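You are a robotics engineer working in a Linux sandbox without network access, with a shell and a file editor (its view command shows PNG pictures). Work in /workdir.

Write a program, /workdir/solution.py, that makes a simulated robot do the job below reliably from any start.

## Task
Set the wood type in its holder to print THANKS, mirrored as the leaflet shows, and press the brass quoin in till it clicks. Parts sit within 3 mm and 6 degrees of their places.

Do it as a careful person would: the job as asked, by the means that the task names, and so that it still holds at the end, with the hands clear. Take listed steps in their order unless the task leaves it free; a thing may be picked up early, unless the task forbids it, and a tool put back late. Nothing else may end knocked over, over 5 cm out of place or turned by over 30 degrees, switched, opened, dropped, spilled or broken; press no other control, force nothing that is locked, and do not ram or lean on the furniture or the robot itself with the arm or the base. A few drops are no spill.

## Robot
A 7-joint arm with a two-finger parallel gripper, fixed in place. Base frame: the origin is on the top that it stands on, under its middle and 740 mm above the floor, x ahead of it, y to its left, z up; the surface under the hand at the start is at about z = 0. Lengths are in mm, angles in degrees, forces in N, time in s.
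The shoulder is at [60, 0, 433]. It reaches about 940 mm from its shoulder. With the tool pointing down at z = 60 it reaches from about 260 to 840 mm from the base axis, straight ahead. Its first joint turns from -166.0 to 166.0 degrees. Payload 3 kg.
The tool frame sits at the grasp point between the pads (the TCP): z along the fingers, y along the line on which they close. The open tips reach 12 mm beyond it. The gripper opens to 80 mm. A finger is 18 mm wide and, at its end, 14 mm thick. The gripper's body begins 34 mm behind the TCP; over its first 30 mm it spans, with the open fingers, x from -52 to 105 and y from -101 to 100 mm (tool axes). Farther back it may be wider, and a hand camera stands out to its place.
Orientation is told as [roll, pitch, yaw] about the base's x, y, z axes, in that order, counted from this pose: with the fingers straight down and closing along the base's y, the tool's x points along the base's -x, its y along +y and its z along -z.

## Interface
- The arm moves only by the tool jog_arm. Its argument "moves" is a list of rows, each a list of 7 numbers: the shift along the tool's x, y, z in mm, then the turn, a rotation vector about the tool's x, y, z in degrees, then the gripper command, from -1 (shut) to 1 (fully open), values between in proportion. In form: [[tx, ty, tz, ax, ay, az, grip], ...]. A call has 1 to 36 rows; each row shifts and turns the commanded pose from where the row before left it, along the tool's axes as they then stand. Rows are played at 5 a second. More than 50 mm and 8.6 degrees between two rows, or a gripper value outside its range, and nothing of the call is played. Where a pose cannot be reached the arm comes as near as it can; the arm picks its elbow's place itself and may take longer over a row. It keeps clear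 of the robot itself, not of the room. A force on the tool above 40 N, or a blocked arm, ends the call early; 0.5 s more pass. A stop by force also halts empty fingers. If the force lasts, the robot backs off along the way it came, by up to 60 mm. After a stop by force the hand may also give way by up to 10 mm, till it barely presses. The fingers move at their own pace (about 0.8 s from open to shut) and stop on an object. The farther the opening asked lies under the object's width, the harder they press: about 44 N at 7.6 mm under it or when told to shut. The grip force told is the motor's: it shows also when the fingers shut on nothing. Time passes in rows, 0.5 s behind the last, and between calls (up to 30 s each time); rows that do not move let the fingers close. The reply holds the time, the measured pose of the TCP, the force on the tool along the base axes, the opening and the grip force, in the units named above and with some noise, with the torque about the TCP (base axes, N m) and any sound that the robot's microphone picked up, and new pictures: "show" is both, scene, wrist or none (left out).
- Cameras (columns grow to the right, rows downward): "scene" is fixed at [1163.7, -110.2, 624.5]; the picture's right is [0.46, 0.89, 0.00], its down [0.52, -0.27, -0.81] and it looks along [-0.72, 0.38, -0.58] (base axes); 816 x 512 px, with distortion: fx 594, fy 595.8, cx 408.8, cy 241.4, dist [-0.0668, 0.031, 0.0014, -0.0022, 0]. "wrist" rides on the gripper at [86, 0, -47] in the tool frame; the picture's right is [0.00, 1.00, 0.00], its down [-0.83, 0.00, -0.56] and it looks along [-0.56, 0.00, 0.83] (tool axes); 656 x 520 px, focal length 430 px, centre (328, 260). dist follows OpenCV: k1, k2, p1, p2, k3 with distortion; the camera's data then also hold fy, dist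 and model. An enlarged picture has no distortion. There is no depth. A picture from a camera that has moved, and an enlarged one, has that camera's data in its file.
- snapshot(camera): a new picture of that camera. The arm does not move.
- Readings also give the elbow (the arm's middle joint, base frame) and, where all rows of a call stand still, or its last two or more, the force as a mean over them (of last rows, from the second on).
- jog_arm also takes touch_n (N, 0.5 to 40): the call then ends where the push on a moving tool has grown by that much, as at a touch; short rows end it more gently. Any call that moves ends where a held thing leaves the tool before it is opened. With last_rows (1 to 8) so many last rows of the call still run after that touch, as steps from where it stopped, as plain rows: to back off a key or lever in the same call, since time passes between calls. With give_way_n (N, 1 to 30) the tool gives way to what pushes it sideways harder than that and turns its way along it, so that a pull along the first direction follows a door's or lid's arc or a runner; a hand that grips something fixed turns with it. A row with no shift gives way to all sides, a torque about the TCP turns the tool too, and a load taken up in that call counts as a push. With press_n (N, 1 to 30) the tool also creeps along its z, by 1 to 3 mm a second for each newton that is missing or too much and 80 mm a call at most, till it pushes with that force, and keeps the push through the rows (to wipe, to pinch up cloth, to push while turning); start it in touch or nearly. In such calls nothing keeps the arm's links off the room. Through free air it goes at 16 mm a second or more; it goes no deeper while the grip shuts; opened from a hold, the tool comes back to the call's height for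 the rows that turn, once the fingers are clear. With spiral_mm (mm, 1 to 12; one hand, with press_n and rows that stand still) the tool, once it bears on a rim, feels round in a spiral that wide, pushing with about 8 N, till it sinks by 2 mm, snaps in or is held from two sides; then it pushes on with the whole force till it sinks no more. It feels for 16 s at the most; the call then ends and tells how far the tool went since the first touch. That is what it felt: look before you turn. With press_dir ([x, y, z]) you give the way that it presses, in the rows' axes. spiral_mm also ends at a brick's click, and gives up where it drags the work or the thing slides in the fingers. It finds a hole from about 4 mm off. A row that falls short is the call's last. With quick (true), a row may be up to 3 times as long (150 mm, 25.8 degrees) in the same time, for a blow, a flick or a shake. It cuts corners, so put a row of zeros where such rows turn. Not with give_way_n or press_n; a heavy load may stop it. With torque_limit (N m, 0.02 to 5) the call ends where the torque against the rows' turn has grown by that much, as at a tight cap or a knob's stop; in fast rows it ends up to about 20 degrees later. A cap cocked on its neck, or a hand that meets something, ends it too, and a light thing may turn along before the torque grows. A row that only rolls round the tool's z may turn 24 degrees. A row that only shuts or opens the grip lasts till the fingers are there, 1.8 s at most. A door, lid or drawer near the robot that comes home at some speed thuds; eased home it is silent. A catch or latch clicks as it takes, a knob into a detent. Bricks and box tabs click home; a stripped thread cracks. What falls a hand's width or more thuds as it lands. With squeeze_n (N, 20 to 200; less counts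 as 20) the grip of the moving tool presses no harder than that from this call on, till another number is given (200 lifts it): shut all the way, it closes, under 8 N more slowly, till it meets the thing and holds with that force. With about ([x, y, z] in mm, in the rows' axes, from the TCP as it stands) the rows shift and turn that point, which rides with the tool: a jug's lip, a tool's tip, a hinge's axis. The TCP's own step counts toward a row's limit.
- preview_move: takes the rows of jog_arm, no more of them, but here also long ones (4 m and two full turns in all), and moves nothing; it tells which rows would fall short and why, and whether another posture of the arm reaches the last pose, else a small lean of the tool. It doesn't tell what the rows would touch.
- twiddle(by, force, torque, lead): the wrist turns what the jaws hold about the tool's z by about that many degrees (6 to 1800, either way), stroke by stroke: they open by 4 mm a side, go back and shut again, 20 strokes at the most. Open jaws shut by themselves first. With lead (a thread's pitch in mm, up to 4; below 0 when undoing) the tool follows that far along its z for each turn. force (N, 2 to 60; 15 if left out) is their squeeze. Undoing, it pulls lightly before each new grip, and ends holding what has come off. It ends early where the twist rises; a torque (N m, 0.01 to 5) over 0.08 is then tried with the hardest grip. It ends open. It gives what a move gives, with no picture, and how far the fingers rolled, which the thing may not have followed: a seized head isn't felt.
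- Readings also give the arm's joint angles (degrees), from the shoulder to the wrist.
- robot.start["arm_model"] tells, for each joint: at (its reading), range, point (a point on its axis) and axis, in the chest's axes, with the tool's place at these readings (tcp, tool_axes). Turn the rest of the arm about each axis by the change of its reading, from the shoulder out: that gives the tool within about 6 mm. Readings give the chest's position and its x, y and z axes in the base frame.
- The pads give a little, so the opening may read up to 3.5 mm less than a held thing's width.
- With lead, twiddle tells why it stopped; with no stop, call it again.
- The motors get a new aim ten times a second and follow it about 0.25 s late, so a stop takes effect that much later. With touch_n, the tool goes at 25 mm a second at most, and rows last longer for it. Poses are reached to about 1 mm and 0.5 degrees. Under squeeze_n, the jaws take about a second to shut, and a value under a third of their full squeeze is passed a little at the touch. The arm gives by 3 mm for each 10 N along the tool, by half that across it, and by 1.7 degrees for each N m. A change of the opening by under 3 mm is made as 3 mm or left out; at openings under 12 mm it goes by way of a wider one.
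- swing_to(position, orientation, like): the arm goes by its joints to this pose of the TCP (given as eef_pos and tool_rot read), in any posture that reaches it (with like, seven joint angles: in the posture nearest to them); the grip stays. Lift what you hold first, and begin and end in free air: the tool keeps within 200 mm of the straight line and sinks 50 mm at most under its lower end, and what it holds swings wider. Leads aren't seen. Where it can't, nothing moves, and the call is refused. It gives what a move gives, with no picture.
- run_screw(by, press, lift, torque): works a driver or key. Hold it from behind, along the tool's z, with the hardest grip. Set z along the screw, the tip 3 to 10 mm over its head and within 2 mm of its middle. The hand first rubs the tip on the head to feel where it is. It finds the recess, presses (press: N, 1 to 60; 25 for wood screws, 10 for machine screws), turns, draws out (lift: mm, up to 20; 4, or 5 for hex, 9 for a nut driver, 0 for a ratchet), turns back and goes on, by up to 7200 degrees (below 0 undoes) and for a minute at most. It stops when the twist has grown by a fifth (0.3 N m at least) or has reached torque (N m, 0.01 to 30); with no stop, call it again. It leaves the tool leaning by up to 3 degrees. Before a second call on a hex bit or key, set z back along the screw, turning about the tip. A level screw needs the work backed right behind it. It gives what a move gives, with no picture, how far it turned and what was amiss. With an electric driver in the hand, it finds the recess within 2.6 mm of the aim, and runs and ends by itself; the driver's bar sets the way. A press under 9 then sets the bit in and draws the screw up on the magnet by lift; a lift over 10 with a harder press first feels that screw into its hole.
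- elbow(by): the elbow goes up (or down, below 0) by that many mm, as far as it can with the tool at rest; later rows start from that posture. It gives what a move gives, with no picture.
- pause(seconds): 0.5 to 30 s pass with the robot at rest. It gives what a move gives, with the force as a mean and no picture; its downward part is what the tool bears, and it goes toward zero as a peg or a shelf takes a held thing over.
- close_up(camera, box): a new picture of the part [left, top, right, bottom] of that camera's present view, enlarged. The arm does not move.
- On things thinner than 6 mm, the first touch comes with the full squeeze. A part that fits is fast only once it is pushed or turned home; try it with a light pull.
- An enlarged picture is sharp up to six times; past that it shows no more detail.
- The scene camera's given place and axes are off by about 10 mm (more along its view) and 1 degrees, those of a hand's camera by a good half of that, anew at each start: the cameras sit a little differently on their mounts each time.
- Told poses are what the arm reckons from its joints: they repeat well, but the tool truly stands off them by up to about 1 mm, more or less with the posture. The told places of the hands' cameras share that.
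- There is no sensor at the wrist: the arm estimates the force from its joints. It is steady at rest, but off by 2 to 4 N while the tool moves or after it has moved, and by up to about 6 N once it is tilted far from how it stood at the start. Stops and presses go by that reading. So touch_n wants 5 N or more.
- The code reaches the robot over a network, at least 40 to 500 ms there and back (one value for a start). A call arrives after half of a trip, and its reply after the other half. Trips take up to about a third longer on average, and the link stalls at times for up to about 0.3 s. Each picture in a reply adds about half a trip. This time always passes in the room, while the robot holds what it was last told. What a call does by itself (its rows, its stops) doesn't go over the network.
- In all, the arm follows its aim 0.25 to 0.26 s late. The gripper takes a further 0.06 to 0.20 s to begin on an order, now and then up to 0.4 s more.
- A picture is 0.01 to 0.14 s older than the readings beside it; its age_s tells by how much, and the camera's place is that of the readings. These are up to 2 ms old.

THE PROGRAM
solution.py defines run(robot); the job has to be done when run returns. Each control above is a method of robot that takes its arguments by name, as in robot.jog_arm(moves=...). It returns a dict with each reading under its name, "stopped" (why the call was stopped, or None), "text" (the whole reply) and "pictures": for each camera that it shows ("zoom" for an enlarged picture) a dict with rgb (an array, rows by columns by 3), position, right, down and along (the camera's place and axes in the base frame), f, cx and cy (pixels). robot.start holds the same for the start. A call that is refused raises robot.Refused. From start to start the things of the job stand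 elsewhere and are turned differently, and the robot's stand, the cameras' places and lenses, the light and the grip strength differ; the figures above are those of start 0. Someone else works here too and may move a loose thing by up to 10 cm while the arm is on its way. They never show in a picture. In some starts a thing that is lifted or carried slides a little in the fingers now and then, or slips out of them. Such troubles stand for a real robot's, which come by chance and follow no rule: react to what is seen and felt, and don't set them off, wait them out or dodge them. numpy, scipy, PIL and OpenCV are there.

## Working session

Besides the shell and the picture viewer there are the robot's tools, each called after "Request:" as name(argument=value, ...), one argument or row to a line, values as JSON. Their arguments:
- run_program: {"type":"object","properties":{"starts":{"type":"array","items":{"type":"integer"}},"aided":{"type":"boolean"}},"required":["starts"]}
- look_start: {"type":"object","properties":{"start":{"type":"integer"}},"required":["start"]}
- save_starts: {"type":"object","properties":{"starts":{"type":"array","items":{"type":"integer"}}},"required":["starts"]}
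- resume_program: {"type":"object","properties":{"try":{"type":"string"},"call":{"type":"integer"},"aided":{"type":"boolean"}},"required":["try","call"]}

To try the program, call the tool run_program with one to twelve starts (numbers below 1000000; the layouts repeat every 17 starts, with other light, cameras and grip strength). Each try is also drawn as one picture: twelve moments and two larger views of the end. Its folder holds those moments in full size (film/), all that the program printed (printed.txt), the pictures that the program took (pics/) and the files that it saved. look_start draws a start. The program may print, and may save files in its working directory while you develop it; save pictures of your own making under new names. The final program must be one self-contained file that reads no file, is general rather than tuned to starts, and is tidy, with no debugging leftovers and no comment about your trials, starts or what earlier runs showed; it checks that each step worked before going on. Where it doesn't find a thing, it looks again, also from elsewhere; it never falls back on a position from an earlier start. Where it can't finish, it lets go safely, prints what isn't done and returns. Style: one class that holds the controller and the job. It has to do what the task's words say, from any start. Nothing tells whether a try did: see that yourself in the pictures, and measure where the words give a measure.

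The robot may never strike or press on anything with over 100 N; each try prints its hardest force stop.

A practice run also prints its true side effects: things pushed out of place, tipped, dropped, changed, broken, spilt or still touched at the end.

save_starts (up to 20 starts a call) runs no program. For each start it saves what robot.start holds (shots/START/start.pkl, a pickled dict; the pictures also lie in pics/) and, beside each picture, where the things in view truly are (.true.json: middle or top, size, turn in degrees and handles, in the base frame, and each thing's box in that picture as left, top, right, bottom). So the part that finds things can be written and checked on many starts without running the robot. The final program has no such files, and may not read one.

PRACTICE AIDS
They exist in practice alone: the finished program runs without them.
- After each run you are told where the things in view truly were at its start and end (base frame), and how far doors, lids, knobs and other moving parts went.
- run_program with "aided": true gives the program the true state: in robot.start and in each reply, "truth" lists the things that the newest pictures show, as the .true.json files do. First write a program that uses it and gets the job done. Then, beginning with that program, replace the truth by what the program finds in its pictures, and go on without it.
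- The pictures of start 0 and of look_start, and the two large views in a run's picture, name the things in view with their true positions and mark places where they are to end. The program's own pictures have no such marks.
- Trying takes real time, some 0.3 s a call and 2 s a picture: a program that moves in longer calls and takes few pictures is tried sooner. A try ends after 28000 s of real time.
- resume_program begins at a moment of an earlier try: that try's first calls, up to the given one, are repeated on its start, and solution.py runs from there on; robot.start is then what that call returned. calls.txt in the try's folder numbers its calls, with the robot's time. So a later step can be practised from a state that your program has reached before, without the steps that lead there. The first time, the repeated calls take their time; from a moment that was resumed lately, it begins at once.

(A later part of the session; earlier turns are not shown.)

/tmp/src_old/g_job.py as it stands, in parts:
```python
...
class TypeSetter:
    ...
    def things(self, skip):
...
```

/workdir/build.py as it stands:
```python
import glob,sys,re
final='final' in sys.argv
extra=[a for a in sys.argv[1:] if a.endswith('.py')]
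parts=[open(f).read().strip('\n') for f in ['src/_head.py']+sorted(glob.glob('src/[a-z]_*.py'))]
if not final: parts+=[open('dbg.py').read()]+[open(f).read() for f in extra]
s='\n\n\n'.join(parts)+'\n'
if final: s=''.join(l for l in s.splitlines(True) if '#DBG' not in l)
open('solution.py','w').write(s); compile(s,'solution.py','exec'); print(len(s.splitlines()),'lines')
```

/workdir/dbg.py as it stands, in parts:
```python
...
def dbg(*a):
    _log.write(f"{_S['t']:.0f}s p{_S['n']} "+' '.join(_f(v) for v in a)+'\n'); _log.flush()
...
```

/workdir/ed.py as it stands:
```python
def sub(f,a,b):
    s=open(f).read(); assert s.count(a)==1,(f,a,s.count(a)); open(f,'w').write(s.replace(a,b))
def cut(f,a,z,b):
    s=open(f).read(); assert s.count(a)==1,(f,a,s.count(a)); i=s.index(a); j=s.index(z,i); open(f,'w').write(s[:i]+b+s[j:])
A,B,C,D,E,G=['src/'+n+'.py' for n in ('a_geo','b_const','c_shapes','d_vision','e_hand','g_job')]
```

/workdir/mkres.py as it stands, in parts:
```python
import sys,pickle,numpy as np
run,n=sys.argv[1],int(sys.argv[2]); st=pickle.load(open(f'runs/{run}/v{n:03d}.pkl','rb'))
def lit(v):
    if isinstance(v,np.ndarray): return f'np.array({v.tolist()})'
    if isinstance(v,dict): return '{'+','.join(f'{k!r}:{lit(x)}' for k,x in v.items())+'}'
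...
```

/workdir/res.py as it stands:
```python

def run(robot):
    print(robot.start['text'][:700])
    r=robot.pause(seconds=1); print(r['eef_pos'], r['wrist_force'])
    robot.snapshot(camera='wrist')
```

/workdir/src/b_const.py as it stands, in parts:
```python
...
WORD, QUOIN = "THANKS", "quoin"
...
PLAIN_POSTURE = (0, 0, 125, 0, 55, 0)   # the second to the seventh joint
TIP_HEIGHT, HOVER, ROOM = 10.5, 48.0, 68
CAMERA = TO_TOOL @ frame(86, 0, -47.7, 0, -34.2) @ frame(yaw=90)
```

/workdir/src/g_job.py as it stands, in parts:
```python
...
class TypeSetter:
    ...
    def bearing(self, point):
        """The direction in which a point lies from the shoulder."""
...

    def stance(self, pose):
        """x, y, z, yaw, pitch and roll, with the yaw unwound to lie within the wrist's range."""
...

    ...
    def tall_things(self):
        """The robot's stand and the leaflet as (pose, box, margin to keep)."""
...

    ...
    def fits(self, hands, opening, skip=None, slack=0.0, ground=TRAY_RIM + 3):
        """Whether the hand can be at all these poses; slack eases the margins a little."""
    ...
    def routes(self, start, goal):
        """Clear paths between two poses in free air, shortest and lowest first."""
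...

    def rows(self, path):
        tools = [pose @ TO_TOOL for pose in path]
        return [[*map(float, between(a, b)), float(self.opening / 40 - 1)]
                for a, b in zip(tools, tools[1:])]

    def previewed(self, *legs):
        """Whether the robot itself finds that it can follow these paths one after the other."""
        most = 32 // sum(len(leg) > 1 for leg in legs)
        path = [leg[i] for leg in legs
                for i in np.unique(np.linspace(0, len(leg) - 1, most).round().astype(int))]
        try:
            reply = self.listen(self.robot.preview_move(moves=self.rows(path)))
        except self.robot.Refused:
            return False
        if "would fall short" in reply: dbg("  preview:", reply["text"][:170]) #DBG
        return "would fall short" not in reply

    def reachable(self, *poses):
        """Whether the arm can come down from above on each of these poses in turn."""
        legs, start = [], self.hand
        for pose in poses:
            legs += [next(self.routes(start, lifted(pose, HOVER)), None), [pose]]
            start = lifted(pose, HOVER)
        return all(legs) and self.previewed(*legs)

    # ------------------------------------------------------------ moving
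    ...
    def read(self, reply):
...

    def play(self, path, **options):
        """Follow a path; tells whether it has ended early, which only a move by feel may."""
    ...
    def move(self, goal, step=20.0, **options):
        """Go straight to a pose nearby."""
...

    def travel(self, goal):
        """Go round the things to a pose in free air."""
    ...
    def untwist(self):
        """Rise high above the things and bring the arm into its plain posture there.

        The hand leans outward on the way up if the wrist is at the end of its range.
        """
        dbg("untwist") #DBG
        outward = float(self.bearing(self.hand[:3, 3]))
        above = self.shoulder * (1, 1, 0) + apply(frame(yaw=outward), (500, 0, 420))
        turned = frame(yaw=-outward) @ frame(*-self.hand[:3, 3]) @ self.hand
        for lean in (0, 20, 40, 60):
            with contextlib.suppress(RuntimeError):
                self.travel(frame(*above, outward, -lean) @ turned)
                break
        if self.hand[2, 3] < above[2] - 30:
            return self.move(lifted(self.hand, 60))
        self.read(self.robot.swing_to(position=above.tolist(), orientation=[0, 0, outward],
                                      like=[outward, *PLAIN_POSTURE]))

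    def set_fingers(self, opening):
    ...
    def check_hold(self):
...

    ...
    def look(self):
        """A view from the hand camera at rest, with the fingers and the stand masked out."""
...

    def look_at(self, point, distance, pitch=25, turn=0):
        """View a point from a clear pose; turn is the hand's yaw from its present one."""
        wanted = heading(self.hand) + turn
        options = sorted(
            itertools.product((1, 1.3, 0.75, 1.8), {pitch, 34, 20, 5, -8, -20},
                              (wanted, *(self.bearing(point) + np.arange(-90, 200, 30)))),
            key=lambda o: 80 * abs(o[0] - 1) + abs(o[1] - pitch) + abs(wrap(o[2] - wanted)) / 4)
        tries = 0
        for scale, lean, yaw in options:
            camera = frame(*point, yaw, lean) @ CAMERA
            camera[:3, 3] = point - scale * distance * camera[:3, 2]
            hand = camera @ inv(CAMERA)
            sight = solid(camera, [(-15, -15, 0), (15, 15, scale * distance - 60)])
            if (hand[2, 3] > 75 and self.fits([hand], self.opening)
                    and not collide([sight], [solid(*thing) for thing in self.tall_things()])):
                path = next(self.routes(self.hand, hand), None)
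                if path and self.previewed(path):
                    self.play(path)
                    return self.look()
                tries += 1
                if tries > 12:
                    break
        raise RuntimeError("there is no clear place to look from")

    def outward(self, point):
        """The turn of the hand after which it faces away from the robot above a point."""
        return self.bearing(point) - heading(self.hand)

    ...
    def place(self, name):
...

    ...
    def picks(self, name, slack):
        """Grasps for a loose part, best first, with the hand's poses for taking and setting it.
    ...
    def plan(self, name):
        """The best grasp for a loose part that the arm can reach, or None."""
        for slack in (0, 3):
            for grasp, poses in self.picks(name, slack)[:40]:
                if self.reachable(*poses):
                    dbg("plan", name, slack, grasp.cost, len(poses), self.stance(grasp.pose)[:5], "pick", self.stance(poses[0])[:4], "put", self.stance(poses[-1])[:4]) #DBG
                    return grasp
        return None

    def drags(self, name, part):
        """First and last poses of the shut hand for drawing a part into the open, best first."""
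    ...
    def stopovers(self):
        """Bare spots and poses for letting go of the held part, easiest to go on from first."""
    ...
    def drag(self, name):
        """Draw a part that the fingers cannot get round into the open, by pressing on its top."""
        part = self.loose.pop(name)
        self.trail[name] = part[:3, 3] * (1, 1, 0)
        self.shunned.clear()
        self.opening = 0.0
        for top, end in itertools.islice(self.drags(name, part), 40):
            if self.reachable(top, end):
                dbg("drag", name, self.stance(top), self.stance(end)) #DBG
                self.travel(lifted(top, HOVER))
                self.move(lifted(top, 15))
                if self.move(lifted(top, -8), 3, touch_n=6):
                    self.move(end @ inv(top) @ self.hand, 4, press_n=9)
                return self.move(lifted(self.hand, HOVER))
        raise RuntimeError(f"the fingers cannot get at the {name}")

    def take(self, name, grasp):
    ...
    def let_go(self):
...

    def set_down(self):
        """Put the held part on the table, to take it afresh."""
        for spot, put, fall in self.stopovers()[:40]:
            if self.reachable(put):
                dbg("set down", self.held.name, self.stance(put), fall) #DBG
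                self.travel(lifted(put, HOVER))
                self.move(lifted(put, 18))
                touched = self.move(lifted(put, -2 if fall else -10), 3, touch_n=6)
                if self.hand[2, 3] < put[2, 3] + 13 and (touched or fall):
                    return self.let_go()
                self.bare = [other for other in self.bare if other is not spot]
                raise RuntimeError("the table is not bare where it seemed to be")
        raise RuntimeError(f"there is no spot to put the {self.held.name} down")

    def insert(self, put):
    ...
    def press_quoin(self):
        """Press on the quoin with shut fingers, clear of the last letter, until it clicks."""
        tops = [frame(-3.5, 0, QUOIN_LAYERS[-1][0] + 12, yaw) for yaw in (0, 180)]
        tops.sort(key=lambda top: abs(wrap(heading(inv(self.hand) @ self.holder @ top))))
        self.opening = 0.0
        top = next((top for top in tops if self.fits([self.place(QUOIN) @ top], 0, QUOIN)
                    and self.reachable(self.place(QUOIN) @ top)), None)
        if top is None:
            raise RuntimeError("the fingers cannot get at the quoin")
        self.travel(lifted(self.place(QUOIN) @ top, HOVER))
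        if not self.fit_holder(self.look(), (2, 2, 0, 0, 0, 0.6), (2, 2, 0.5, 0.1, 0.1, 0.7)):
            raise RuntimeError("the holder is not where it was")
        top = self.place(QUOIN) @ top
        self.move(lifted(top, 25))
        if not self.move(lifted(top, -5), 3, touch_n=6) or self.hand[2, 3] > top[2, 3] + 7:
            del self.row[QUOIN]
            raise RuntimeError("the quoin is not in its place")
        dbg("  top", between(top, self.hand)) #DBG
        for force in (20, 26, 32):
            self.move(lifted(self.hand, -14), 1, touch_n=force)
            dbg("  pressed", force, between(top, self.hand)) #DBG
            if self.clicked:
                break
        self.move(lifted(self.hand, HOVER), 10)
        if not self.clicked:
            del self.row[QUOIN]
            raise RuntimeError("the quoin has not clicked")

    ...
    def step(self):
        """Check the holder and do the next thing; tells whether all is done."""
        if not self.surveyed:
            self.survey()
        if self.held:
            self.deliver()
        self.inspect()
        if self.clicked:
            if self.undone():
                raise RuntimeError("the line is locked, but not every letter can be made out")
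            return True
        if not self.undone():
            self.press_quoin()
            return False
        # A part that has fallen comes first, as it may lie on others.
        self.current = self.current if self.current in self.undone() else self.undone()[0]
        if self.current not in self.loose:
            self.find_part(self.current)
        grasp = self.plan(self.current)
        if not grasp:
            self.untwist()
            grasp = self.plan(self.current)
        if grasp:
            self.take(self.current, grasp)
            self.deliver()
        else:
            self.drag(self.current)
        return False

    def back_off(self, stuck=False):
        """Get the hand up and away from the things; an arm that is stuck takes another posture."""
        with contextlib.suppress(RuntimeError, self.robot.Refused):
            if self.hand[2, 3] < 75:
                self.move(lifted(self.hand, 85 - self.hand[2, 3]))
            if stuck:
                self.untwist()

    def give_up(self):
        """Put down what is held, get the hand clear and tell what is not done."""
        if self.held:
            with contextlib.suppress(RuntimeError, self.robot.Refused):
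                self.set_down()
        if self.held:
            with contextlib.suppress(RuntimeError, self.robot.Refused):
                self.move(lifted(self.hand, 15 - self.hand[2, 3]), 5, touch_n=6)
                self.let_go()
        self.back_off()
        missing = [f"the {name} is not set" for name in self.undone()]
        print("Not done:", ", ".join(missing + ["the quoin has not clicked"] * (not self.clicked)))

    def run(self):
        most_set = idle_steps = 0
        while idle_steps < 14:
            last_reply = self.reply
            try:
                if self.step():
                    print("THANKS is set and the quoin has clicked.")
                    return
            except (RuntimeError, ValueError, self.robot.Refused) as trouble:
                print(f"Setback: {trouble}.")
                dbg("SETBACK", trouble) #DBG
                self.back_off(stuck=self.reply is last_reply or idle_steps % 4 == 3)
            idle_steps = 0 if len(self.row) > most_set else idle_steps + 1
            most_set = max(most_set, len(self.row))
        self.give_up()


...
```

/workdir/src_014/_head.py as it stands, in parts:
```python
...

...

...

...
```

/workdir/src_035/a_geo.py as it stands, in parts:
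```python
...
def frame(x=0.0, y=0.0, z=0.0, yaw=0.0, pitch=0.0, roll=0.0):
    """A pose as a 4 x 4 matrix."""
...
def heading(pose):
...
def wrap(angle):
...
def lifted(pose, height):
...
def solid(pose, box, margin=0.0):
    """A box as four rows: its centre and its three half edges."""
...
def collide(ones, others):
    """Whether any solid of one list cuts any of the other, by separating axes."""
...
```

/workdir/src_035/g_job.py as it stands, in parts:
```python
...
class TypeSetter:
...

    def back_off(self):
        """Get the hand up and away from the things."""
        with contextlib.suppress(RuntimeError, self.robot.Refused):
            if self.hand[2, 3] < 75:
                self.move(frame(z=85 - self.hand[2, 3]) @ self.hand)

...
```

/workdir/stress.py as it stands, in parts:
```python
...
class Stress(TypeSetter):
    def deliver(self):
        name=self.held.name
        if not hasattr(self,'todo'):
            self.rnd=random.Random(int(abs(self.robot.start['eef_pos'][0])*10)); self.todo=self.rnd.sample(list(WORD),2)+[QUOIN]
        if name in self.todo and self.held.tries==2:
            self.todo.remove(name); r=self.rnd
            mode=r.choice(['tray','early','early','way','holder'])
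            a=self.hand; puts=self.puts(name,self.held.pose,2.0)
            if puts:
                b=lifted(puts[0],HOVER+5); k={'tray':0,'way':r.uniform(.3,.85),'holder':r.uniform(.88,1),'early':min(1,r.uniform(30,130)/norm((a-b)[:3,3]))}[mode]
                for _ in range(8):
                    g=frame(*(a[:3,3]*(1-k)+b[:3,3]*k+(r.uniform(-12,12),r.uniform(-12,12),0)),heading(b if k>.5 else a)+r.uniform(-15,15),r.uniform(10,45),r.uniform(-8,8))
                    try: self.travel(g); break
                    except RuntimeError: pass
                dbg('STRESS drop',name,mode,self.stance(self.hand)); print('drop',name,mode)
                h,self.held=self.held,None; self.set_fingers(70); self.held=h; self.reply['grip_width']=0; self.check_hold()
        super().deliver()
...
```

```bash
cd /workdir && awk '/^772s/{f=1} /^852s/{f=0} f' runs/046_start856/log.txt | grep -v "row [A-Z]\|holder\|tray\|  part [A-Z]" | awk '/preview/{n++; if(n<3)print; next} {if(n>2)print "   ("n" previews)"; n=0; print}' | cut -c1-200 | head -40
```

```text
772s p64   preview: would fall short: row 16, 17 (row 16: joint 5 at its end (1 is at the shoulder); short by 0.0 mm and 6.0 degrees; another posture of the arm reaches the last pose)
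772s p64   preview: would fall short: row 16, 17 (row 16: joint 5 at its end (1 is at the shoulder); short by 0.0 mm and 4.0 degrees; another posture of the arm reaches the last pose)
   (4 previews)
772s p64 set down quoin [521.1 92.7 31.1 180.0 55.0 0.0] 10.16
      . 779.4 [522.2, 94.5, 80.0] [0.5, 53.6, -179.7] F[2.3, -2.4, -1.7] w41.7 g21.9 q[20, 34, -5, 141, -164, 48, 1]
      . 780.5 [520.3, 92.7, 79.0] [0.1, 55.1, -179.9] F[1.7, -0.9, -0.5] w41.7 g21.0 q[42, 38, -21, 141, -164, 48, 14]
      . 781.9 [521.6, 92.4, 49.0] [0.0, 55.1, -180.0] F[1.3, -2.4, -1.6] w41.7 g21.9 q[42, 43, -20, 138, -163, 50, 16]
      . 784.3 [521.0, 91.8, 29.2] [0.0, 55.1, -180.0] F[0.7, -1.5, -1.2] w41.7 g22.0 q[41, 47, -19, 136, -163, 51, 17]
      . 786.3 [521.0, 91.8, 29.2] [0.0, 55.1, -180.0] F[0.8, -1.7, -0.3] w51.5 g0.1 q[41, 47, -19, 136, -163, 51, 17]
      . 787.9 [520.7, 92.0, 49.3] [0.1, 55.1, -179.9] F[1.1, -2.9, -0.9] w51.5 g0.0 q[41, 43, -20, 138, -163, 50, 16]
      . 790.0 [521.7, 91.8, 87.1] [0.0, 55.1, -180.0] F[-0.3, -2.5, -1.5] w51.5 g0.2 q[34, 34, -16, 142, -164, 48, 9]
      . 792.4 [466.9, 267.5, 154.9] [-0.2, 33.8, -179.8] F[0.7, -2.3, -0.5] w79.5 g0.1 q[52, 24, -20, 135, -119, 12, -28]
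      . 793.7 [467.1, 267.2, 154.8] [-0.2, 33.8, -179.8] F[0.6, -2.3, -0.4] w79.5 g0.1 q[52, 24, -20, 135, -119, 12, -28]
      . 798.5 [497.0, 93.0, 195.4] [0.2, 30.0, 179.9] F[0.4, -1.4, -0.9] w79.5 g0.1 q[26, 15, -17, 138, -151, 2, -19]
      . 799.8 [496.9, 93.3, 195.4] [0.1, 30.0, 179.9] F[0.2, -1.3, -1.2] w79.5 g0.0 q[26, 15, -17, 138, -151, 2, -19]
800s p66   part quoin 0.93 0.98 <526.7 92.2 1.4 y-0.2> 0.02
800s p66   lump 0.94 lying [525.9 91.6 17.0] 0.98
      . 805.1 [538.6, 92.2, 122.2] [0.2, 4.9, 179.8] F[0.0, -2.3, -1.7] w79.5 g0.1 q[31, 46, -29, 106, -142, -32, -21]
      . 806.4 [538.6, 92.0, 122.3] [0.2, 5.0, 179.8] F[0.4, -2.1, -1.6] w79.5 g0.0 q[31, 46, -29, 106, -142, -32, -21]
806s p67   preview: would fall short: row 9, 11, 13, 16, 19, 21, 23, 24, 25, 26, 27, 28, 29 (row 9: joint 5, 6 at its end (1 is at the shoulder); short by 2.0 mm and 4.0 degrees; another pos
806s p67   preview: would fall short: row 9, 11, 13, 16, 19, 21, 23, 24, 25, 26, 27 (row 9: joint 5, 6 at its end (1 is at the shoulder); short by 2.0 mm and 4.0 degrees; another posture of 
   (26 previews)
      . 817.0 [572.6, 53.9, 294.3] [-0.2, 29.8, 179.8] F[1.4, -1.5, -1.8] w79.5 g0.0 q[40, 16, -41, 122, -150, -18, -23]
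      . 818.3 [572.5, 53.8, 294.3] [-0.1, 29.8, 179.9] F[1.3, -1.2, -2.4] w79.5 g0.0 q[40, 16, -41, 122, -150, -18, -23]
818s p68   part quoin 0.95 0.97 <528.3 91.2 5.1 y-0.1> 0.01
818s p68   lump 0.98 lying [526.8 91.0 17.0] 0.97
      . 824.3 [540.2, 90.5, 126.3] [0.3, 5.0, 179.9] F[-0.1, 0.0, -1.7] w79.5 g0.1 q[32, 46, -30, 106, -142, -33, -21]
      . 825.6 [540.3, 90.4, 126.5] [0.3, 5.0, 179.9] F[-0.3, 0.4, -2.0] w79.5 g0.1 q[32, 46, -30, 106, -142, -33, -21]
826s p69   preview: would fall short: row 9, 11, 13, 16, 19, 22, 24, 26, 27, 28, 29 (row 9: joint 5, 6 at its end (1 is at the shoulder); short by 2.0 mm and 7.0 degrees; another posture of 
826s p69   preview: would fall short: row 9, 11, 13, 16, 19, 21, 23, 25, 26, 27 (row 9: joint 5, 6 at its end (1 is at the shoulder); short by 2.0 mm and 7.0 degrees; another posture of the 
   (15 previews)
      . 833.3 [696.6, 232.6, 292.7] [0.1, 34.0, 179.9] F[0.6, -1.8, -0.9] w79.5 g0.0 q[51, 48, -45, 80, -148, -33, 4]
      . 834.5 [696.7, 232.5, 292.6] [0.1, 34.0, 179.9] F[0.3, -1.5, -0.7] w79.5 g0.0 q[51, 48, -45, 80, -148, -33, 4]
834s p70   preview: would fall short: row 1, 2, 3, 4, 5 (row 1: joint 5, 6 at its end (1 is at the shoulder); short by 21.0 mm and 1.0 degrees; another posture of the arm reaches the last po
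834s p70   preview: would fall short: row 1, 2, 3, 4, 5 (row 1: joint 5, 6 at its end (1 is at the shoulder); short by 15.0 mm and 1.0 degrees; another posture of the arm reaches the last po
   (29 previews)
      . 851.0 [313.3, 303.3, 294.5] [0.0, 20.0, 179.8] F[-0.2, -1.4, -1.6] w79.5 g0.1 q[130, 28, -82, 132, -158, -33, 35]
      . 852.2 [313.7, 303.2, 294.5] [0.0, 20.0, 179.8] F[0.0, -1.1, -1.5] w79.5 g0.0 q[130, 28, -82, 132, -158, -33, 35]
```

```bash
cd /workdir && cp -r src src_046 && python3 - <<'E'
from ed import *
s=open(G).read()
a=s.index('    def look_at(self'); b=s.index('    def outward(self')
s=s[:a]+'''    def viewpoints(self, point, distance, pitch, heading_wanted):
        """Clear poses of the hand from which the camera sees a point, nearest to the wish first."""
        yaws = (heading_wanted, *(self.bearing(point) + np.arange(-90, 200, 30)))
        options = sorted(
            itertools.product((1, 1.3, 0.75, 1.8), {pitch, 34, 20, 5, -8, -20}, yaws),
            key=lambda o: 80 * abs(o[0] - 1) + abs(o[1] - pitch) + abs(wrap(o[2] - yaws[0])) / 4)
        for scale, lean, yaw in options:
            camera = frame(*point, yaw, lean) @ CAMERA
            camera[:3, 3] = point - scale * distance * camera[:3, 2]
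            hand = camera @ inv(CAMERA)
            sight = solid(camera, [(-15, -15, 0), (15, 15, scale * distance - 60)])
            if (hand[2, 3] > 75 and self.fits([hand], self.opening)
                    and not collide([sight], [solid(*thing) for thing in self.tall_things()])):
                yield hand

    def look_at(self, point, distance, pitch=25, turn=0):
        """View a point from a clear pose; turn is the hand's yaw from its present one."""
        hands = self.viewpoints(point, distance, pitch, heading(self.hand) + turn)
        hand = self.choose(list(itertools.islice(hands, 13)),
                           lambda goal: self.previewed(self.route(self.hand, goal)))
        if hand is None:
            raise RuntimeError("there is no clear place to look from")
        self.play(self.route(self.hand, hand))
        return self.look()

'''+s[b:]
open(G,'w').write(s)
sub(G,'heading_wanted):','yaw):')
sub(G,'yaws = (heading_wanted,','yaws = (yaw,')
sub(G,'''        for scale, lean, yaw in options:
            camera = frame(*point, yaw, lean) @ CAMERA''','''        for scale, lean, turn in options:
            camera = frame(*point, turn, lean) @ CAMERA''')
sub(G,'''abs(wrap(o[2] - yaws[0])) / 4)''','''abs(wrap(o[2] - yaw)) / 4)''')
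sub(G,'''    def rows(self, path):
''','''    def route(self, start, goal):
        return next(self.routes(start, goal), None)

    def rows(self, path):
''')
sub(G,'''one after the other."""
        most =''','''one after the other."""
        if not all(legs):
            return False
        most =''')
sub(G,'''            legs += [next(self.routes(start, lifted(pose, HOVER)), None), [pose]]
            start = lifted(pose, HOVER)
        return all(legs) and self.previewed(*legs)
''','''            legs += [self.route(start, lifted(pose, HOVER)), [pose]]
            start = lifted(pose, HOVER)
        return self.previewed(*legs)

    def choose(self, options, test):
        """The first option that passes a test of the arm's reach, or None.

        The arm takes its plain posture when the best ones fail; with a part, only when all do.
        """
        chosen = next(filter(test, options if self.held else options[:6]), None)
        if chosen is None and options:
            self.untwist()
            chosen = next(filter(test, options), None)
        return chosen
''')
sub(G,'''            for grasp, poses in self.picks(name, slack)[:40]:
                if self.reachable(*poses):
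                    dbg("plan", name, slack, grasp.cost, len(poses), self.stance(grasp.pose)[:5], "pick", self.stance(poses[0])[:4], "put", self.stance(poses[-1])[:4]) #DBG
                    return grasp
        return None
''','''            chosen = self.choose(self.picks(name, slack)[:40], lambda o: self.reachable(*o[1]))
            if chosen:
                grasp, poses = chosen; dbg("plan", name, slack, grasp.cost, len(poses), self.stance(grasp.pose)[:5], "pick", self.stance(poses[0])[:4], "put", self.stance(poses[-1])[:4]) #DBG
                return chosen[0]
        return None
''')
sub(G,'''        for top, end in itertools.islice(self.drags(name, part), 40):
            if self.reachable(top, end):
                dbg("drag", name, self.stance(top), self.stance(end)) #DBG
                self.travel(lifted(top, HOVER))
                self.move(lifted(top, 15))
                if self.move(lifted(top, -8), 3, touch_n=6):
                    self.move(end @ inv(top) @ self.hand, 4, press_n=9)
                return self.move(lifted(self.hand, HOVER))
        raise RuntimeError(f"the fingers cannot get at the {name}")
''','''        chosen = self.choose(list(itertools.islice(self.drags(name, part), 40)),
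                             lambda poses: self.reachable(*poses))
        if chosen is None:
            raise RuntimeError(f"the fingers cannot get at the {name}")
        top, end = chosen
        dbg("drag", name, self.stance(top), self.stance(end)) #DBG
        self.travel(lifted(top, HOVER))
        self.move(lifted(top, 15))
        if self.move(lifted(top, -8), 3, touch_n=6):
            self.move(end @ inv(top) @ self.hand, 4, press_n=9)
        self.move(lifted(self.hand, HOVER))
''')
sub(G,'''        for spot, put, fall in self.stopovers()[:40]:
            if self.reachable(put):
                dbg("set down", self.held.name, self.stance(put), fall) #DBG
                self.travel(lifted(put, HOVER))
                self.move(lifted(put, 18))
                touched = self.move(lifted(put, -2 if fall else -10), 3, touch_n=6)
                if self.hand[2, 3] < put[2, 3] + 13 and (touched or fall):
                    return self.let_go()
                self.bare = [other for other in self.bare if other is not spot]
                raise RuntimeError("the table is not bare where it seemed to be")
        raise RuntimeError(f"there is no spot to put the {self.held.name} down")
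''','''        chosen = self.choose(self.stopovers()[:40], lambda option: self.reachable(option[1]))
        if chosen is None:
            raise RuntimeError(f"there is no spot to put the {self.held.name} down")
        spot, put, fall = chosen
        dbg("set down", self.held.name, self.stance(put), fall) #DBG
        self.travel(lifted(put, HOVER))
        self.move(lifted(put, 18))
        touched = self.move(lifted(put, -2 if fall else -10), 3, touch_n=6)
        if self.hand[2, 3] > put[2, 3] + 13 or not (touched or fall):
            self.bare = [other for other in self.bare if other is not spot]
            raise RuntimeError("the table is not bare where it seemed to be")
        self.let_go()
''')
sub(G,'''        top = next((top for top in tops if self.fits([self.place(QUOIN) @ top], 0, QUOIN)
                    and self.reachable(self.place(QUOIN) @ top)), None)
''','''        top = self.choose([top for top in tops if self.fits([self.place(QUOIN) @ top], 0, QUOIN)],
                          lambda top: self.reachable(self.place(QUOIN) @ top))
''')
sub(G,'''        if not grasp:
            self.untwist()
            grasp = self.plan(self.current)
''','')
sub(G,'''    def back_off(self, stuck=False):
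        """Get the hand up and away from the things; an arm that is stuck takes another posture."""
''','''    def back_off(self):
        """Get the hand up and away from the things."""
''')
sub(G,'''            if stuck:
                self.untwist()
''','')
sub(G,'''            last_reply = self.reply
''','')
sub(G,'''self.back_off(stuck=self.reply is last_reply or idle_steps % 4 == 3)''','self.back_off()')
sub(G,'''(RuntimeError, ValueError, self.robot.Refused) as trouble''','''(RuntimeError, ValueError, LookupError, self.robot.Refused) as trouble''')
# untwist: choose the lean by preview, so that a slip or a stop on the way is not swallowed
sub(G,'''        for lean in (0, 20, 40, 60):
            with contextlib.suppress(RuntimeError):
                self.travel(frame(*above, outward, -lean) @ turned)
                break
        if self.hand[2, 3] < above[2] - 30:
            return self.move(lifted(self.hand, 60))
        self.read(self.robot.swing_to(position=above.tolist(), orientation=[0, 0, outward],
                                      like=[outward, *PLAIN_POSTURE]))
''','''        paths = (self.route(self.hand, frame(*above, outward, -lean) @ turned)
                 for lean in (0, 20, 40, 60))
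        path = next(filter(self.previewed, paths), None)
        if path:
            self.play(path)
        elif self.hand[2, 3] < above[2]:
            self.move(lifted(self.hand, 80))
        if self.hand[2, 3] > above[2] - 40:
            self.read(self.robot.swing_to(position=above.tolist(), orientation=[0, 0, outward],
                                          like=[outward, *PLAIN_POSTURE]))
            self.check_hold()
''')
E
sed -i 's/                    except RuntimeError: pass/                    except RuntimeError:\n                        if not self.held: raise/' stress.py
grep -n " 77[0-9]\.\| 79[0-9]\.[0-9] s" runs/046_start856/calls.txt | tail -12 | tr '\n' ';'; python3 mkres.py 046_start856 65 && python3 build.py res.py
```

```text
430:430 774.3 s preview_move;431:431 774.6 s preview_move;432:432 774.9 s preview_move;433:433 779.4 s jog_arm;439:439 790.0 s jog_arm;440:440 790.4 s preview_move;441:441 792.4 s jog_arm;442:442 793.7 s pause;443:443 794.0 s snapshot;444:444 795.8 s preview_move;445:445 798.5 s jog_arm;446:446 799.8 s pause;1550 lines
```

Request:
resume_program(
  try="046_start856",
  call=439,
)

```text
start 856: the program ran to its end; ended at 889 s after 64 calls; force stops 0; side effects: none; picture: runs/047_start856/film.png
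truly, at the start (base frame, mm): iron type holder middle [512.0, 268.0, 11.0], turned -69.0 degrees; letter t block middle [336.0, 257.0, 18.0], turned 27.0 degrees; letter h block middle [685.0, 201.0, 18.0], turned 11.0 degrees; letter a block middle [307.0, 336.0, 18.0], turned 16.0 degrees; letter n block middle [237.0, 312.0, 18.0], turned 26.0 degrees; letter k block middle [677.0, 288.0, 18.0], turned 4.0 degrees; letter s block middle [779.0, 216.0, 18.0], turned 6.0 degrees; brass quoin middle [727.0, 238.0, 17.0], turned 9.0 degrees; letter e block middle [266.0, 232.0, 18.0], turned 19.0 degrees; wood type tray middle [289.0, 284.0, 8.0], turned 22.0 degrees; wood type leaflet middle [479.0, 540.0, 133.0], turned 1.0 degrees
truly, at the end (base frame, mm): iron type holder middle [512.0, 268.0, 11.0], turned -69.0 degrees; letter t block middle [539.0, 197.0, 24.0], turned -69.0 degrees; letter h block middle [530.0, 222.0, 24.0], turned 111.0 degrees; letter a block middle [520.0, 248.0, 24.0], turned -69.0 degrees; letter n block middle [509.0, 275.0, 24.0], turned 111.0 degrees; letter k block middle [499.0, 301.0, 24.0], turned -69.0 degrees; letter s block middle [490.0, 325.0, 24.0], turned -69.0 degrees; brass quoin middle [483.0, 344.0, 23.0], turned 111.0 degrees; wood type leaflet middle [479.0, 540.0, 133.0], turned 1.0 degrees; wood type tray middle [289.0, 284.0, 8.0], turned 22.0 degrees; letter e block middle [266.0, 232.0, 18.0], turned 19.0 degrees; quoin tray middle [725.0, 250.0, 8.0], turned 9.0 degrees; letter y block middle [757.0, 302.0, 18.0], turned 12.0 degrees
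THANKS is set and the quoin has clicked.
```

```bash
cd /workdir && python3 build.py stress.py
```

```text
1564 lines
```

Request:
run_program(
  starts=[864,867,868,870,872,876,879,883],
)

```text
start 864: the program ran to its end; ended at 1327 s after 744 calls; force stops 0; side effects: none; picture: runs/048_start864/film.png
truly, at the start (base frame, mm): iron type holder middle [515.0, 220.0, 11.0], turned -9.0 degrees; letter t block middle [656.0, 422.0, 18.0], turned -104.0 degrees; letter h block middle [331.0, 109.0, 18.0], turned -124.0 degrees; letter a block middle [736.0, 393.0, 18.0], turned -115.0 degrees; letter n block middle [762.0, 462.0, 18.0], turned -105.0 degrees; letter k block middle [397.0, 53.0, 18.0], turned -131.0 degrees; letter s block middle [274.0, 32.0, 18.0], turned -129.0 degrees; brass quoin middle [327.0, 53.0, 17.0], turned -126.0 degrees; letter e block middle [683.0, 491.0, 18.0], turned -112.0 degrees; wood type tray middle [708.0, 440.0, 8.0], turned -109.0 degrees; quoin tray middle [336.0, 46.0, 8.0], turned -126.0 degrees; wood type leaflet middle [709.0, 33.0, 133.0], turned -137.0 degrees; letter y block middle [350.0, -14.0, 18.0], turned -123.0 degrees
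truly, at the end (base frame, mm): iron type holder middle [515.0, 220.0, 11.0], turned -9.0 degrees; letter t block middle [591.0, 209.0, 24.0], turned -9.0 degrees; letter h block middle [566.0, 213.0, 24.0], turned 171.0 degrees; letter a block middle [537.0, 217.0, 24.0], turned -9.0 degrees; letter n block middle [509.0, 221.0, 24.0], turned -9.0 degrees; letter k block middle [482.0, 225.0, 24.0], turned -9.0 degrees; letter s block middle [457.0, 229.0, 24.0], turned 171.0 degrees; brass quoin middle [435.0, 232.0, 23.0], turned 171.0 degrees; quoin tray middle [336.0, 46.0, 8.0], turned -126.0 degrees; wood type leaflet middle [709.0, 33.0, 133.0], turned -137.0 degrees; wood type tray middle [708.0, 440.0, 8.0], turned -109.0 degrees; letter e block middle [683.0, 491.0, 18.0], turned -112.0 degrees
drop T tray
Setback: the T is not in the fingers any more.
Setback: the H is not in the fingers any more.
drop K early
Setback: the K is not in the fingers any more.
Setback: the K is not where it was.
drop quoin early
Setback: the quoin is not in the fingers any more.
Setback: the quoin is not in the fingers any more.
Setback: the quoin is not in the fingers any more.
Setback: the quoin is not where it was.
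THANKS is set and the quoin has clicked.

start 867: the program ran to its end; ended at 1155 s after 743 calls; force stops 0; side effects: none; picture: runs/048_start867/film.png
truly, at the start (base frame, mm): iron type holder middle [533.0, 275.0, 11.0], turned -90.0 degrees; letter t block middle [291.0, 242.0, 18.0], turned 36.0 degrees; letter h block middle [718.0, 191.0, 18.0], turned 10.0 degrees; letter a block middle [249.0, 315.0, 18.0], turned 25.0 degrees; letter n block middle [184.0, 280.0, 18.0], turned 35.0 degrees; letter k block middle [712.0, 278.0, 18.0], turned 3.0 degrees; letter s block middle [813.0, 204.0, 18.0], turned 5.0 degrees; brass quoin middle [762.0, 227.0, 17.0], turned 8.0 degrees; wood type tray middle [240.0, 261.0, 8.0], turned 31.0 degrees; letter e block middle [226.0, 206.0, 18.0], turned 28.0 degrees; wood type leaflet middle [496.0, 550.0, 133.0], turned 5.0 degrees
truly, at the end (base frame, mm): iron type holder middle [533.0, 275.0, 11.0], turned -90.0 degrees; letter t block middle [532.0, 198.0, 24.0], turned -90.0 degrees; letter h block middle [532.0, 224.0, 24.0], turned -90.0 degrees; letter a block middle [533.0, 253.0, 24.0], turned -90.0 degrees; letter n block middle [533.0, 282.0, 24.0], turned -90.0 degrees; letter k block middle [533.0, 309.0, 24.0], turned -91.0 degrees; letter s block middle [533.0, 337.0, 24.0], turned -91.0 degrees; brass quoin middle [626.0, 123.0, 11.0], turned 0.0 degrees; quoin tray middle [760.0, 239.0, 8.0], turned 8.0 degrees; letter y block middle [794.0, 290.0, 18.0], turned 11.0 degrees; wood type tray middle [240.0, 261.0, 8.0], turned 31.0 degrees; wood type leaflet middle [496.0, 550.0, 133.0], turned 5.0 degrees; roller handle middle [1011.0, 290.0, 25.0], turned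 0.0 degrees
drop H holder
Setback: the H is not in the fingers any more.
drop K early
Setback: the K is not in the fingers any more.
Not done: the quoin is not set, the quoin has not clicked

start 868: the program ran to its end; ended at 696 s after 404 calls; force stops 0; side effects: none; picture: runs/048_start868/film.png
truly, at the start (base frame, mm): iron type holder middle [509.0, -169.0, 11.0], turned -102.0 degrees; letter t block middle [331.0, -75.0, 18.0], turned -13.0 degrees; letter h block middle [623.0, -407.0, 18.0], turned -31.0 degrees; letter a block middle [360.0, 5.0, 18.0], turned -24.0 degrees; letter n block middle [290.0, 31.0, 18.0], turned -14.0 degrees; letter k block middle [676.0, -337.0, 18.0], turned -38.0 degrees; letter s block middle [703.0, -459.0, 18.0], turned -36.0 degrees; brass quoin middle [680.0, -408.0, 17.0], turned -33.0 degrees; wood type leaflet middle [698.0, -15.0, 133.0], turned -40.0 degrees; wood type tray middle [312.0, -23.0, 8.0], turned -18.0 degrees; letter e block middle [262.0, -49.0, 18.0], turned -21.0 degrees; quoin tray middle [686.0, -398.0, 8.0], turned -33.0 degrees; letter y block middle [745.0, -381.0, 18.0], turned -30.0 degrees
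truly, at the end (base frame, mm): iron type holder middle [509.0, -169.0, 11.0], turned -102.0 degrees; letter t block middle [493.0, -244.0, 24.0], turned -102.0 degrees; letter h block middle [499.0, -218.0, 24.0], turned -102.0 degrees; letter a block middle [505.0, -190.0, 24.0], turned -102.0 degrees; letter n block middle [510.0, -162.0, 24.0], turned -102.0 degrees; letter k block middle [516.0, -135.0, 24.0], turned -102.0 degrees; letter s block middle [521.0, -110.0, 24.0], turned -102.0 degrees; brass quoin middle [526.0, -89.0, 23.0], turned -102.0 degrees; wood type leaflet middle [698.0, -15.0, 133.0], turned -40.0 degrees; wood type tray middle [312.0, -23.0, 8.0], turned -18.0 degrees; letter e block middle [262.0, -49.0, 18.0], turned -21.0 degrees; quoin tray middle [686.0, -398.0, 8.0], turned -33.0 degrees; letter y block middle [745.0, -381.0, 18.0], turned -30.0 degrees
drop T way
Setback: the T is not in the fingers any more.
Setback: the A is not where it was.
drop A holder
Setback: the A is not in the fingers any more.
Setback: the A is not in the fingers any more.
drop quoin way
Setback: the quoin is not in the fingers any more.
THANKS is set and the quoin has clicked.

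start 870: the program ran to its end; ended at 570 s after 367 calls; force stops 0; side effects: none; picture: runs/048_start870/film.png
truly, at the start (base frame, mm): iron type holder middle [455.0, 310.0, 11.0], turned -79.0 degrees; letter t block middle [220.0, 182.0, 18.0], turned -5.0 degrees; letter h block middle [671.0, 240.0, 18.0], turned 25.0 degrees; letter a block middle [237.0, 265.0, 18.0], turned -16.0 degrees; letter n block middle [165.0, 281.0, 18.0], turned -6.0 degrees; letter k block middle [642.0, 322.0, 18.0], turned 18.0 degrees; letter s block middle [759.0, 278.0, 18.0], turned 20.0 degrees; brass quoin middle [703.0, 286.0, 17.0], turned 23.0 degrees; wood type leaflet middle [418.0, 545.0, 133.0], turned 0.0 degrees; wood type tray middle [194.0, 230.0, 8.0], turned -10.0 degrees; letter e block middle [148.0, 198.0, 18.0], turned -13.0 degrees
truly, at the end (base frame, mm): iron type holder middle [455.0, 310.0, 11.0], turned -79.0 degrees; letter t block middle [469.0, 235.0, 24.0], turned -79.0 degrees; letter h block middle [464.0, 260.0, 24.0], turned 101.0 degrees; letter a block middle [459.0, 288.0, 24.0], turned -79.0 degrees; letter n block middle [454.0, 317.0, 24.0], turned 101.0 degrees; letter k block middle [449.0, 344.0, 24.0], turned -79.0 degrees; letter s block middle [444.0, 369.0, 24.0], turned 101.0 degrees; brass quoin middle [440.0, 390.0, 23.0], turned -79.0 degrees; wood type leaflet middle [418.0, 545.0, 133.0], turned 0.0 degrees; quoin tray middle [698.0, 297.0, 8.0], turned 23.0 degrees; letter y block middle [717.0, 355.0, 18.0], turned 26.0 degrees; wood type tray middle [194.0, 230.0, 8.0], turned -10.0 degrees; letter e block middle [148.0, 198.0, 18.0], turned -13.0 degrees
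Setback: the A is not in the fingers any more.
drop N early
Setback: the N is not in the fingers any more.
Setback: the K has not gone into the channel.
drop quoin early
Setback: the quoin is not in the fingers any more.
THANKS is set and the quoin has clicked.

start 872: the program ran to its end; ended at 553 s after 351 calls; force stops 0; side effects: none; picture: runs/048_start872/film.png
truly, at the start (base frame, mm): iron type holder middle [539.0, 244.0, 11.0], turned 51.0 degrees; letter t block middle [691.0, 377.0, 18.0], turned -123.0 degrees; letter h block middle [377.0, 138.0, 18.0], turned -123.0 degrees; letter a block middle [757.0, 323.0, 18.0], turned -134.0 degrees; letter n block middle [805.0, 379.0, 18.0], turned -124.0 degrees; letter k block middle [445.0, 83.0, 18.0], turned -130.0 degrees; letter s block middle [322.0, 60.0, 18.0], turned -128.0 degrees; brass quoin middle [374.0, 81.0, 17.0], turned -125.0 degrees; quoin tray middle [384.0, 75.0, 8.0], turned -125.0 degrees; letter e block middle [739.0, 433.0, 18.0], turned -131.0 degrees; wood type tray middle [746.0, 377.0, 8.0], turned -128.0 degrees; letter y block middle [398.0, 15.0, 18.0], turned -122.0 degrees; wood type leaflet middle [715.0, 19.0, 133.0], turned -136.0 degrees
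truly, at the end (base frame, mm): iron type holder middle [539.0, 244.0, 11.0], turned 51.0 degrees; letter t block middle [588.0, 304.0, 24.0], turned 51.0 degrees; letter h block middle [571.0, 283.0, 24.0], turned -129.0 degrees; letter a block middle [553.0, 261.0, 24.0], turned 51.0 degrees; letter n block middle [535.0, 239.0, 24.0], turned -129.0 degrees; letter k block middle [517.0, 218.0, 24.0], turned 51.0 degrees; letter s block middle [501.0, 198.0, 24.0], turned -129.0 degrees; brass quoin middle [487.0, 181.0, 23.0], turned -130.0 degrees; wood type tray middle [746.0, 377.0, 8.0], turned -128.0 degrees; letter e block middle [739.0, 433.0, 18.0], turned -131.0 degrees; wood type leaflet middle [715.0, 19.0, 133.0], turned -136.0 degrees; quoin tray middle [384.0, 75.0, 8.0], turned -125.0 degrees; letter y block middle [398.0, 15.0, 18.0], turned -122.0 degrees
drop N holder
Setback: the N is not in the fingers any more.
drop S early
Setback: the S is not in the fingers any more.
drop quoin holder
Setback: the quoin is not in the fingers any more.
THANKS is set and the quoin has clicked.

start 876: the program ran to its end; ended at 780 s after 434 calls; force stops 0; side effects: none; picture: runs/048_start876/film.png
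truly, at the start (base frame, mm): iron type holder middle [503.0, 341.0, 11.0], turned -66.0 degrees; letter t block middle [604.0, 532.0, 18.0], turned -127.0 degrees; letter h block middle [354.0, 248.0, 18.0], turned -141.0 degrees; letter a block middle [666.0, 474.0, 18.0], turned -138.0 degrees; letter n block middle [718.0, 526.0, 18.0], turned -128.0 degrees; letter k block middle [402.0, 174.0, 18.0], turned -148.0 degrees; letter s block middle [278.0, 190.0, 18.0], turned -146.0 degrees; brass quoin middle [334.0, 195.0, 17.0], turned -143.0 degrees; quoin tray middle [342.0, 185.0, 8.0], turned -143.0 degrees
truly, at the end (base frame, mm): iron type holder middle [503.0, 341.0, 11.0], turned -66.0 degrees; letter t block middle [534.0, 270.0, 24.0], turned -66.0 degrees; letter h block middle [523.0, 294.0, 24.0], turned -66.0 degrees; letter a block middle [512.0, 320.0, 24.0], turned -66.0 degrees; letter n block middle [500.0, 347.0, 24.0], turned 114.0 degrees; letter k block middle [489.0, 372.0, 24.0], turned -66.0 degrees; letter s block middle [478.0, 395.0, 24.0], turned 113.0 degrees; brass quoin middle [470.0, 415.0, 23.0], turned -66.0 degrees; wood type tray middle [659.0, 529.0, 8.0], turned -132.0 degrees; quoin tray middle [342.0, 185.0, 8.0], turned -143.0 degrees; wood type leaflet middle [708.0, 200.0, 133.0], turned -130.0 degrees; letter e block middle [656.0, 585.0, 18.0], turned -135.0 degrees; letter y block middle [337.0, 124.0, 18.0], turned -140.0 degrees
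drop A early
Setback: the A is not in the fingers any more.
Setback: there is no room for the fingers at the A.
drop S way
Setback: the S is not in the fingers any more.
drop quoin early
Setback: the quoin is not in the fingers any more.
THANKS is set and the quoin has clicked.

start 879: the program ran to its end; ended at 551 s after 308 calls; force stops 0; side effects: none; picture: runs/048_start879/film.png
truly, at the start (base frame, mm): iron type holder middle [429.0, -155.0, 11.0], turned -116.0 degrees; letter t block middle [261.0, -51.0, 18.0], turned -44.0 degrees; letter h block middle [551.0, -338.0, 18.0], turned -47.0 degrees; letter a block middle [327.0, 3.0, 18.0], turned -55.0 degrees; letter n block middle [281.0, 61.0, 18.0], turned -45.0 degrees; letter k block middle [621.0, -286.0, 18.0], turned -54.0 degrees; letter s block middle [614.0, -411.0, 18.0], turned -52.0 degrees; brass quoin middle [605.0, -355.0, 17.0], turned -49.0 degrees; wood type leaflet middle [594.0, 122.0, 133.0], turned -42.0 degrees; wood type tray middle [271.0, 3.0, 8.0], turned -49.0 degrees; letter e block middle [215.0, 7.0, 18.0], turned -52.0 degrees; quoin tray middle [615.0, -347.0, 8.0], turned -49.0 degrees; letter y block middle [676.0, -347.0, 18.0], turned -46.0 degrees
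truly, at the end (base frame, mm): iron type holder middle [429.0, -155.0, 11.0], turned -116.0 degrees; letter t block middle [395.0, -225.0, 24.0], turned -116.0 degrees; letter h block middle [407.0, -201.0, 24.0], turned -116.0 degrees; letter a block middle [419.0, -176.0, 24.0], turned -116.0 degrees; letter n block middle [432.0, -149.0, 24.0], turned -116.0 degrees; letter k block middle [444.0, -125.0, 24.0], turned -115.0 degrees; letter s block middle [455.0, -101.0, 24.0], turned -116.0 degrees; brass quoin middle [464.0, -82.0, 23.0], turned -116.0 degrees; wood type tray middle [271.0, 3.0, 8.0], turned -49.0 degrees; quoin tray middle [615.0, -347.0, 8.0], turned -49.0 degrees; letter e block middle [215.0, 7.0, 18.0], turned -52.0 degrees; letter y block middle [675.0, -347.0, 18.0], turned -46.0 degrees; wood type leaflet middle [594.0, 122.0, 133.0], turned -42.0 degrees
drop T holder
Setback: the T is not in the fingers any more.
Setback: the fingers cannot get at the T.
drop S tray
Setback: the S is not in the fingers any more.
drop quoin tray
Setback: the quoin is not in the fingers any more.
THANKS is set and the quoin has clicked.

start 883: the program ran to its end; ended at 734 s after 431 calls; force stops 0; side effects: none; picture: runs/048_start883/film.png
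truly, at the start (base frame, mm): iron type holder middle [564.0, 268.0, 11.0], turned -87.0 degrees; letter t block middle [275.0, 221.0, 18.0], turned -17.0 degrees; letter h block middle [696.0, 280.0, 18.0], turned -8.0 degrees; letter a block middle [309.0, 299.0, 18.0], turned -28.0 degrees; letter n block middle [241.0, 330.0, 18.0], turned -18.0 degrees; letter k block middle [717.0, 364.0, 18.0], turned -15.0 degrees; letter s block middle [790.0, 263.0, 18.0], turned -13.0 degrees; brass quoin middle [748.0, 301.0, 17.0], turned -10.0 degrees
truly, at the end (base frame, mm): iron type holder middle [564.0, 268.0, 11.0], turned -87.0 degrees; letter t block middle [568.0, 191.0, 24.0], turned -87.0 degrees; letter h block middle [566.0, 217.0, 24.0], turned -87.0 degrees; letter a block middle [565.0, 245.0, 24.0], turned -87.0 degrees; letter n block middle [564.0, 274.0, 24.0], turned -87.0 degrees; letter k block middle [562.0, 301.0, 24.0], turned -87.0 degrees; letter s block middle [561.0, 327.0, 24.0], turned -87.0 degrees; brass quoin middle [560.0, 349.0, 23.0], turned -87.0 degrees; quoin tray middle [751.0, 313.0, 8.0], turned -10.0 degrees; wood type leaflet middle [503.0, 554.0, 133.0], turned -1.0 degrees; letter y block middle [798.0, 351.0, 18.0], turned -7.0 degrees; wood type tray middle [260.0, 274.0, 8.0], turned -22.0 degrees; letter e block middle [208.0, 252.0, 18.0], turned -25.0 degrees
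drop A holder
Setback: the A is not in the fingers any more.
drop K holder
Setback: the K is not in the fingers any more.
drop quoin early
Setback: the quoin is not in the fingers any more.
THANKS is set and the quoin has clicked.
```

```bash
cd /workdir && grep -v "^      \." runs/048_start867/log.txt | awk '/plan S/{f=1} f' | grep -v "row [THAN]\|  holder\|tray\|  part [A-Z]\|option\|lump" | cut -c1-170 | head -36; for r in runs/048*; do echo $r $(grep -c untwist $r/log.txt); done
```

```text
448s p40 plan S 0 8.00 2 [0.0 0.0 23.6 360.0 8.0] pick [813.3 202.6 30.2 184.4] put [532.5 335.2 36.0 89.7]
454s p41   hover fit 0.94 175 [-0.7 -0.6 1.2 -0.1 0.1 0.4] <814.0 203.3 7.8 y-175.2> 0.12
457s p41   at pick [0.8 0.1 0.7 0.3 0.0 0.3]
465s p42   held fit 0.20 0.48 87 [-1.8 0.3 1.3 0.0 1.1 -0.0] [-6.7 -0.1 -0.4 0.0 9.4 -0.0]
468s p42   off [-3.6 -0.4 12.1 -0.2 0.4 -0.3]
470s p42    ! stopped in row 7: touch  F [0.2, -0.6, 1.4] w 41.00
470s p42   depth 0 [-4.0 1.0 1.6 0.0 -0.3 0.2]
473s p42   slid [3.3 0.5 2.1 0.1 -0.3 0.2]
479s p43   row K 1.00 [0.8 -0.1 1.0 -0.1 0.8 -0.4]
479s p43   row S 1.00 [-2.0 -0.1 0.7 0.0 0.6 -0.4]
479s p43 plan quoin 0 0.00 1 [0.0 0.0 22.5 360.0 0.0] pick [760.5 228.2 29.4 7.8] put [760.5 228.2 29.4 7.8]
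488s p44   hover fit 0.98 94 [1.3 -1.5 -0.7 0.0 0.1 -0.1] <761.9 226.9 6.3 y7.7> 0.10
490s p44   at pick [-0.3 -0.1 0.0 -0.2 0.0 -0.1]
494s p44 set down quoin [626.2 123.0 22.6 0.0 1.0 0.0] 0.00
500s p44    ! stopped in row 8: touch  F [0.3, -0.5, 0.9] w 41.40
507s p45   row K 0.93 [0.9 -0.1 0.7 -0.2 0.3 -0.4]
507s p45   row S 0.99 [-1.9 -0.1 0.8 0.1 0.6 -0.3]
511s p46   part quoin 0.93 0.86 <626.1 123.4 1.3 y-0.5> 0.01
526s p48   part quoin 0.91 0.93 <626.5 124.0 0.6 y179.2> 0.07
526s p48 plan quoin 0 0.00 1 [0.0 0.0 22.5 360.0 0.0] pick [626.4 124.0 23.3 179.3] put [626.4 124.0 23.3 179.3]
537s p49   hover fit 0.98 94 [-0.7 0.0 0.6 0.2 0.0 0.0] <627.1 124.0 1.4 y179.3> 0.11
540s p49   at pick [0.5 -0.4 0.0 -0.1 0.1 -0.2]
543s p49 set down quoin [625.8 123.0 22.6 180.0 1.0 0.0] 0.00
549s p49    ! stopped in row 8: touch  F [-1.1, -0.6, 0.8] w 41.40
557s p50   row K 1.00 [0.8 -0.0 -0.2 -0.2 0.3 -0.3]
557s p50   row S 1.00 [-2.0 -0.0 0.2 0.0 0.5 -0.5]
562s p51   part quoin 0.89 1.00 <624.9 123.1 1.2 y0.2> 0.08
577s p53   part quoin 0.90 1.00 <627.0 122.7 1.4 y0.2> 0.16
577s p53 plan quoin 0 0.00 1 [0.0 0.0 22.5 360.0 0.0] pick [626.1 122.6 22.4 180.2] put [626.1 122.6 22.4 180.2]
593s p54   hover fit 0.96 94 [-0.7 -0.2 1.2 0.1 -0.1 0.1] <626.8 122.8 1.2 y-179.7> 0.14
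596s p54   at pick [-0.2 0.1 -0.2 0.2 -0.1 0.1]
599s p54 set down quoin [625.8 123.0 22.6 180.0 1.0 0.0] 0.00
605s p54    ! stopped in row 8: touch  F [-0.3, -0.7, 1.1] w 41.40
613s p55   row K 1.00 [0.7 -0.1 -0.0 -0.1 0.3 -0.4]
613s p55   row S 1.00 [-2.1 -0.1 0.3 -0.0 0.6 -0.5]
618s p56   part quoin 0.89 1.00 <623.9 123.0 1.0 y-0.1> 0.04
runs/048_start864 0
runs/048_start867 0
runs/048_start868 0
runs/048_start870 0
runs/048_start872 0
runs/048_start876 0
runs/048_start879 0
runs/048_start883 0
```

View /workdir/runs/048_start867/o042.jpg

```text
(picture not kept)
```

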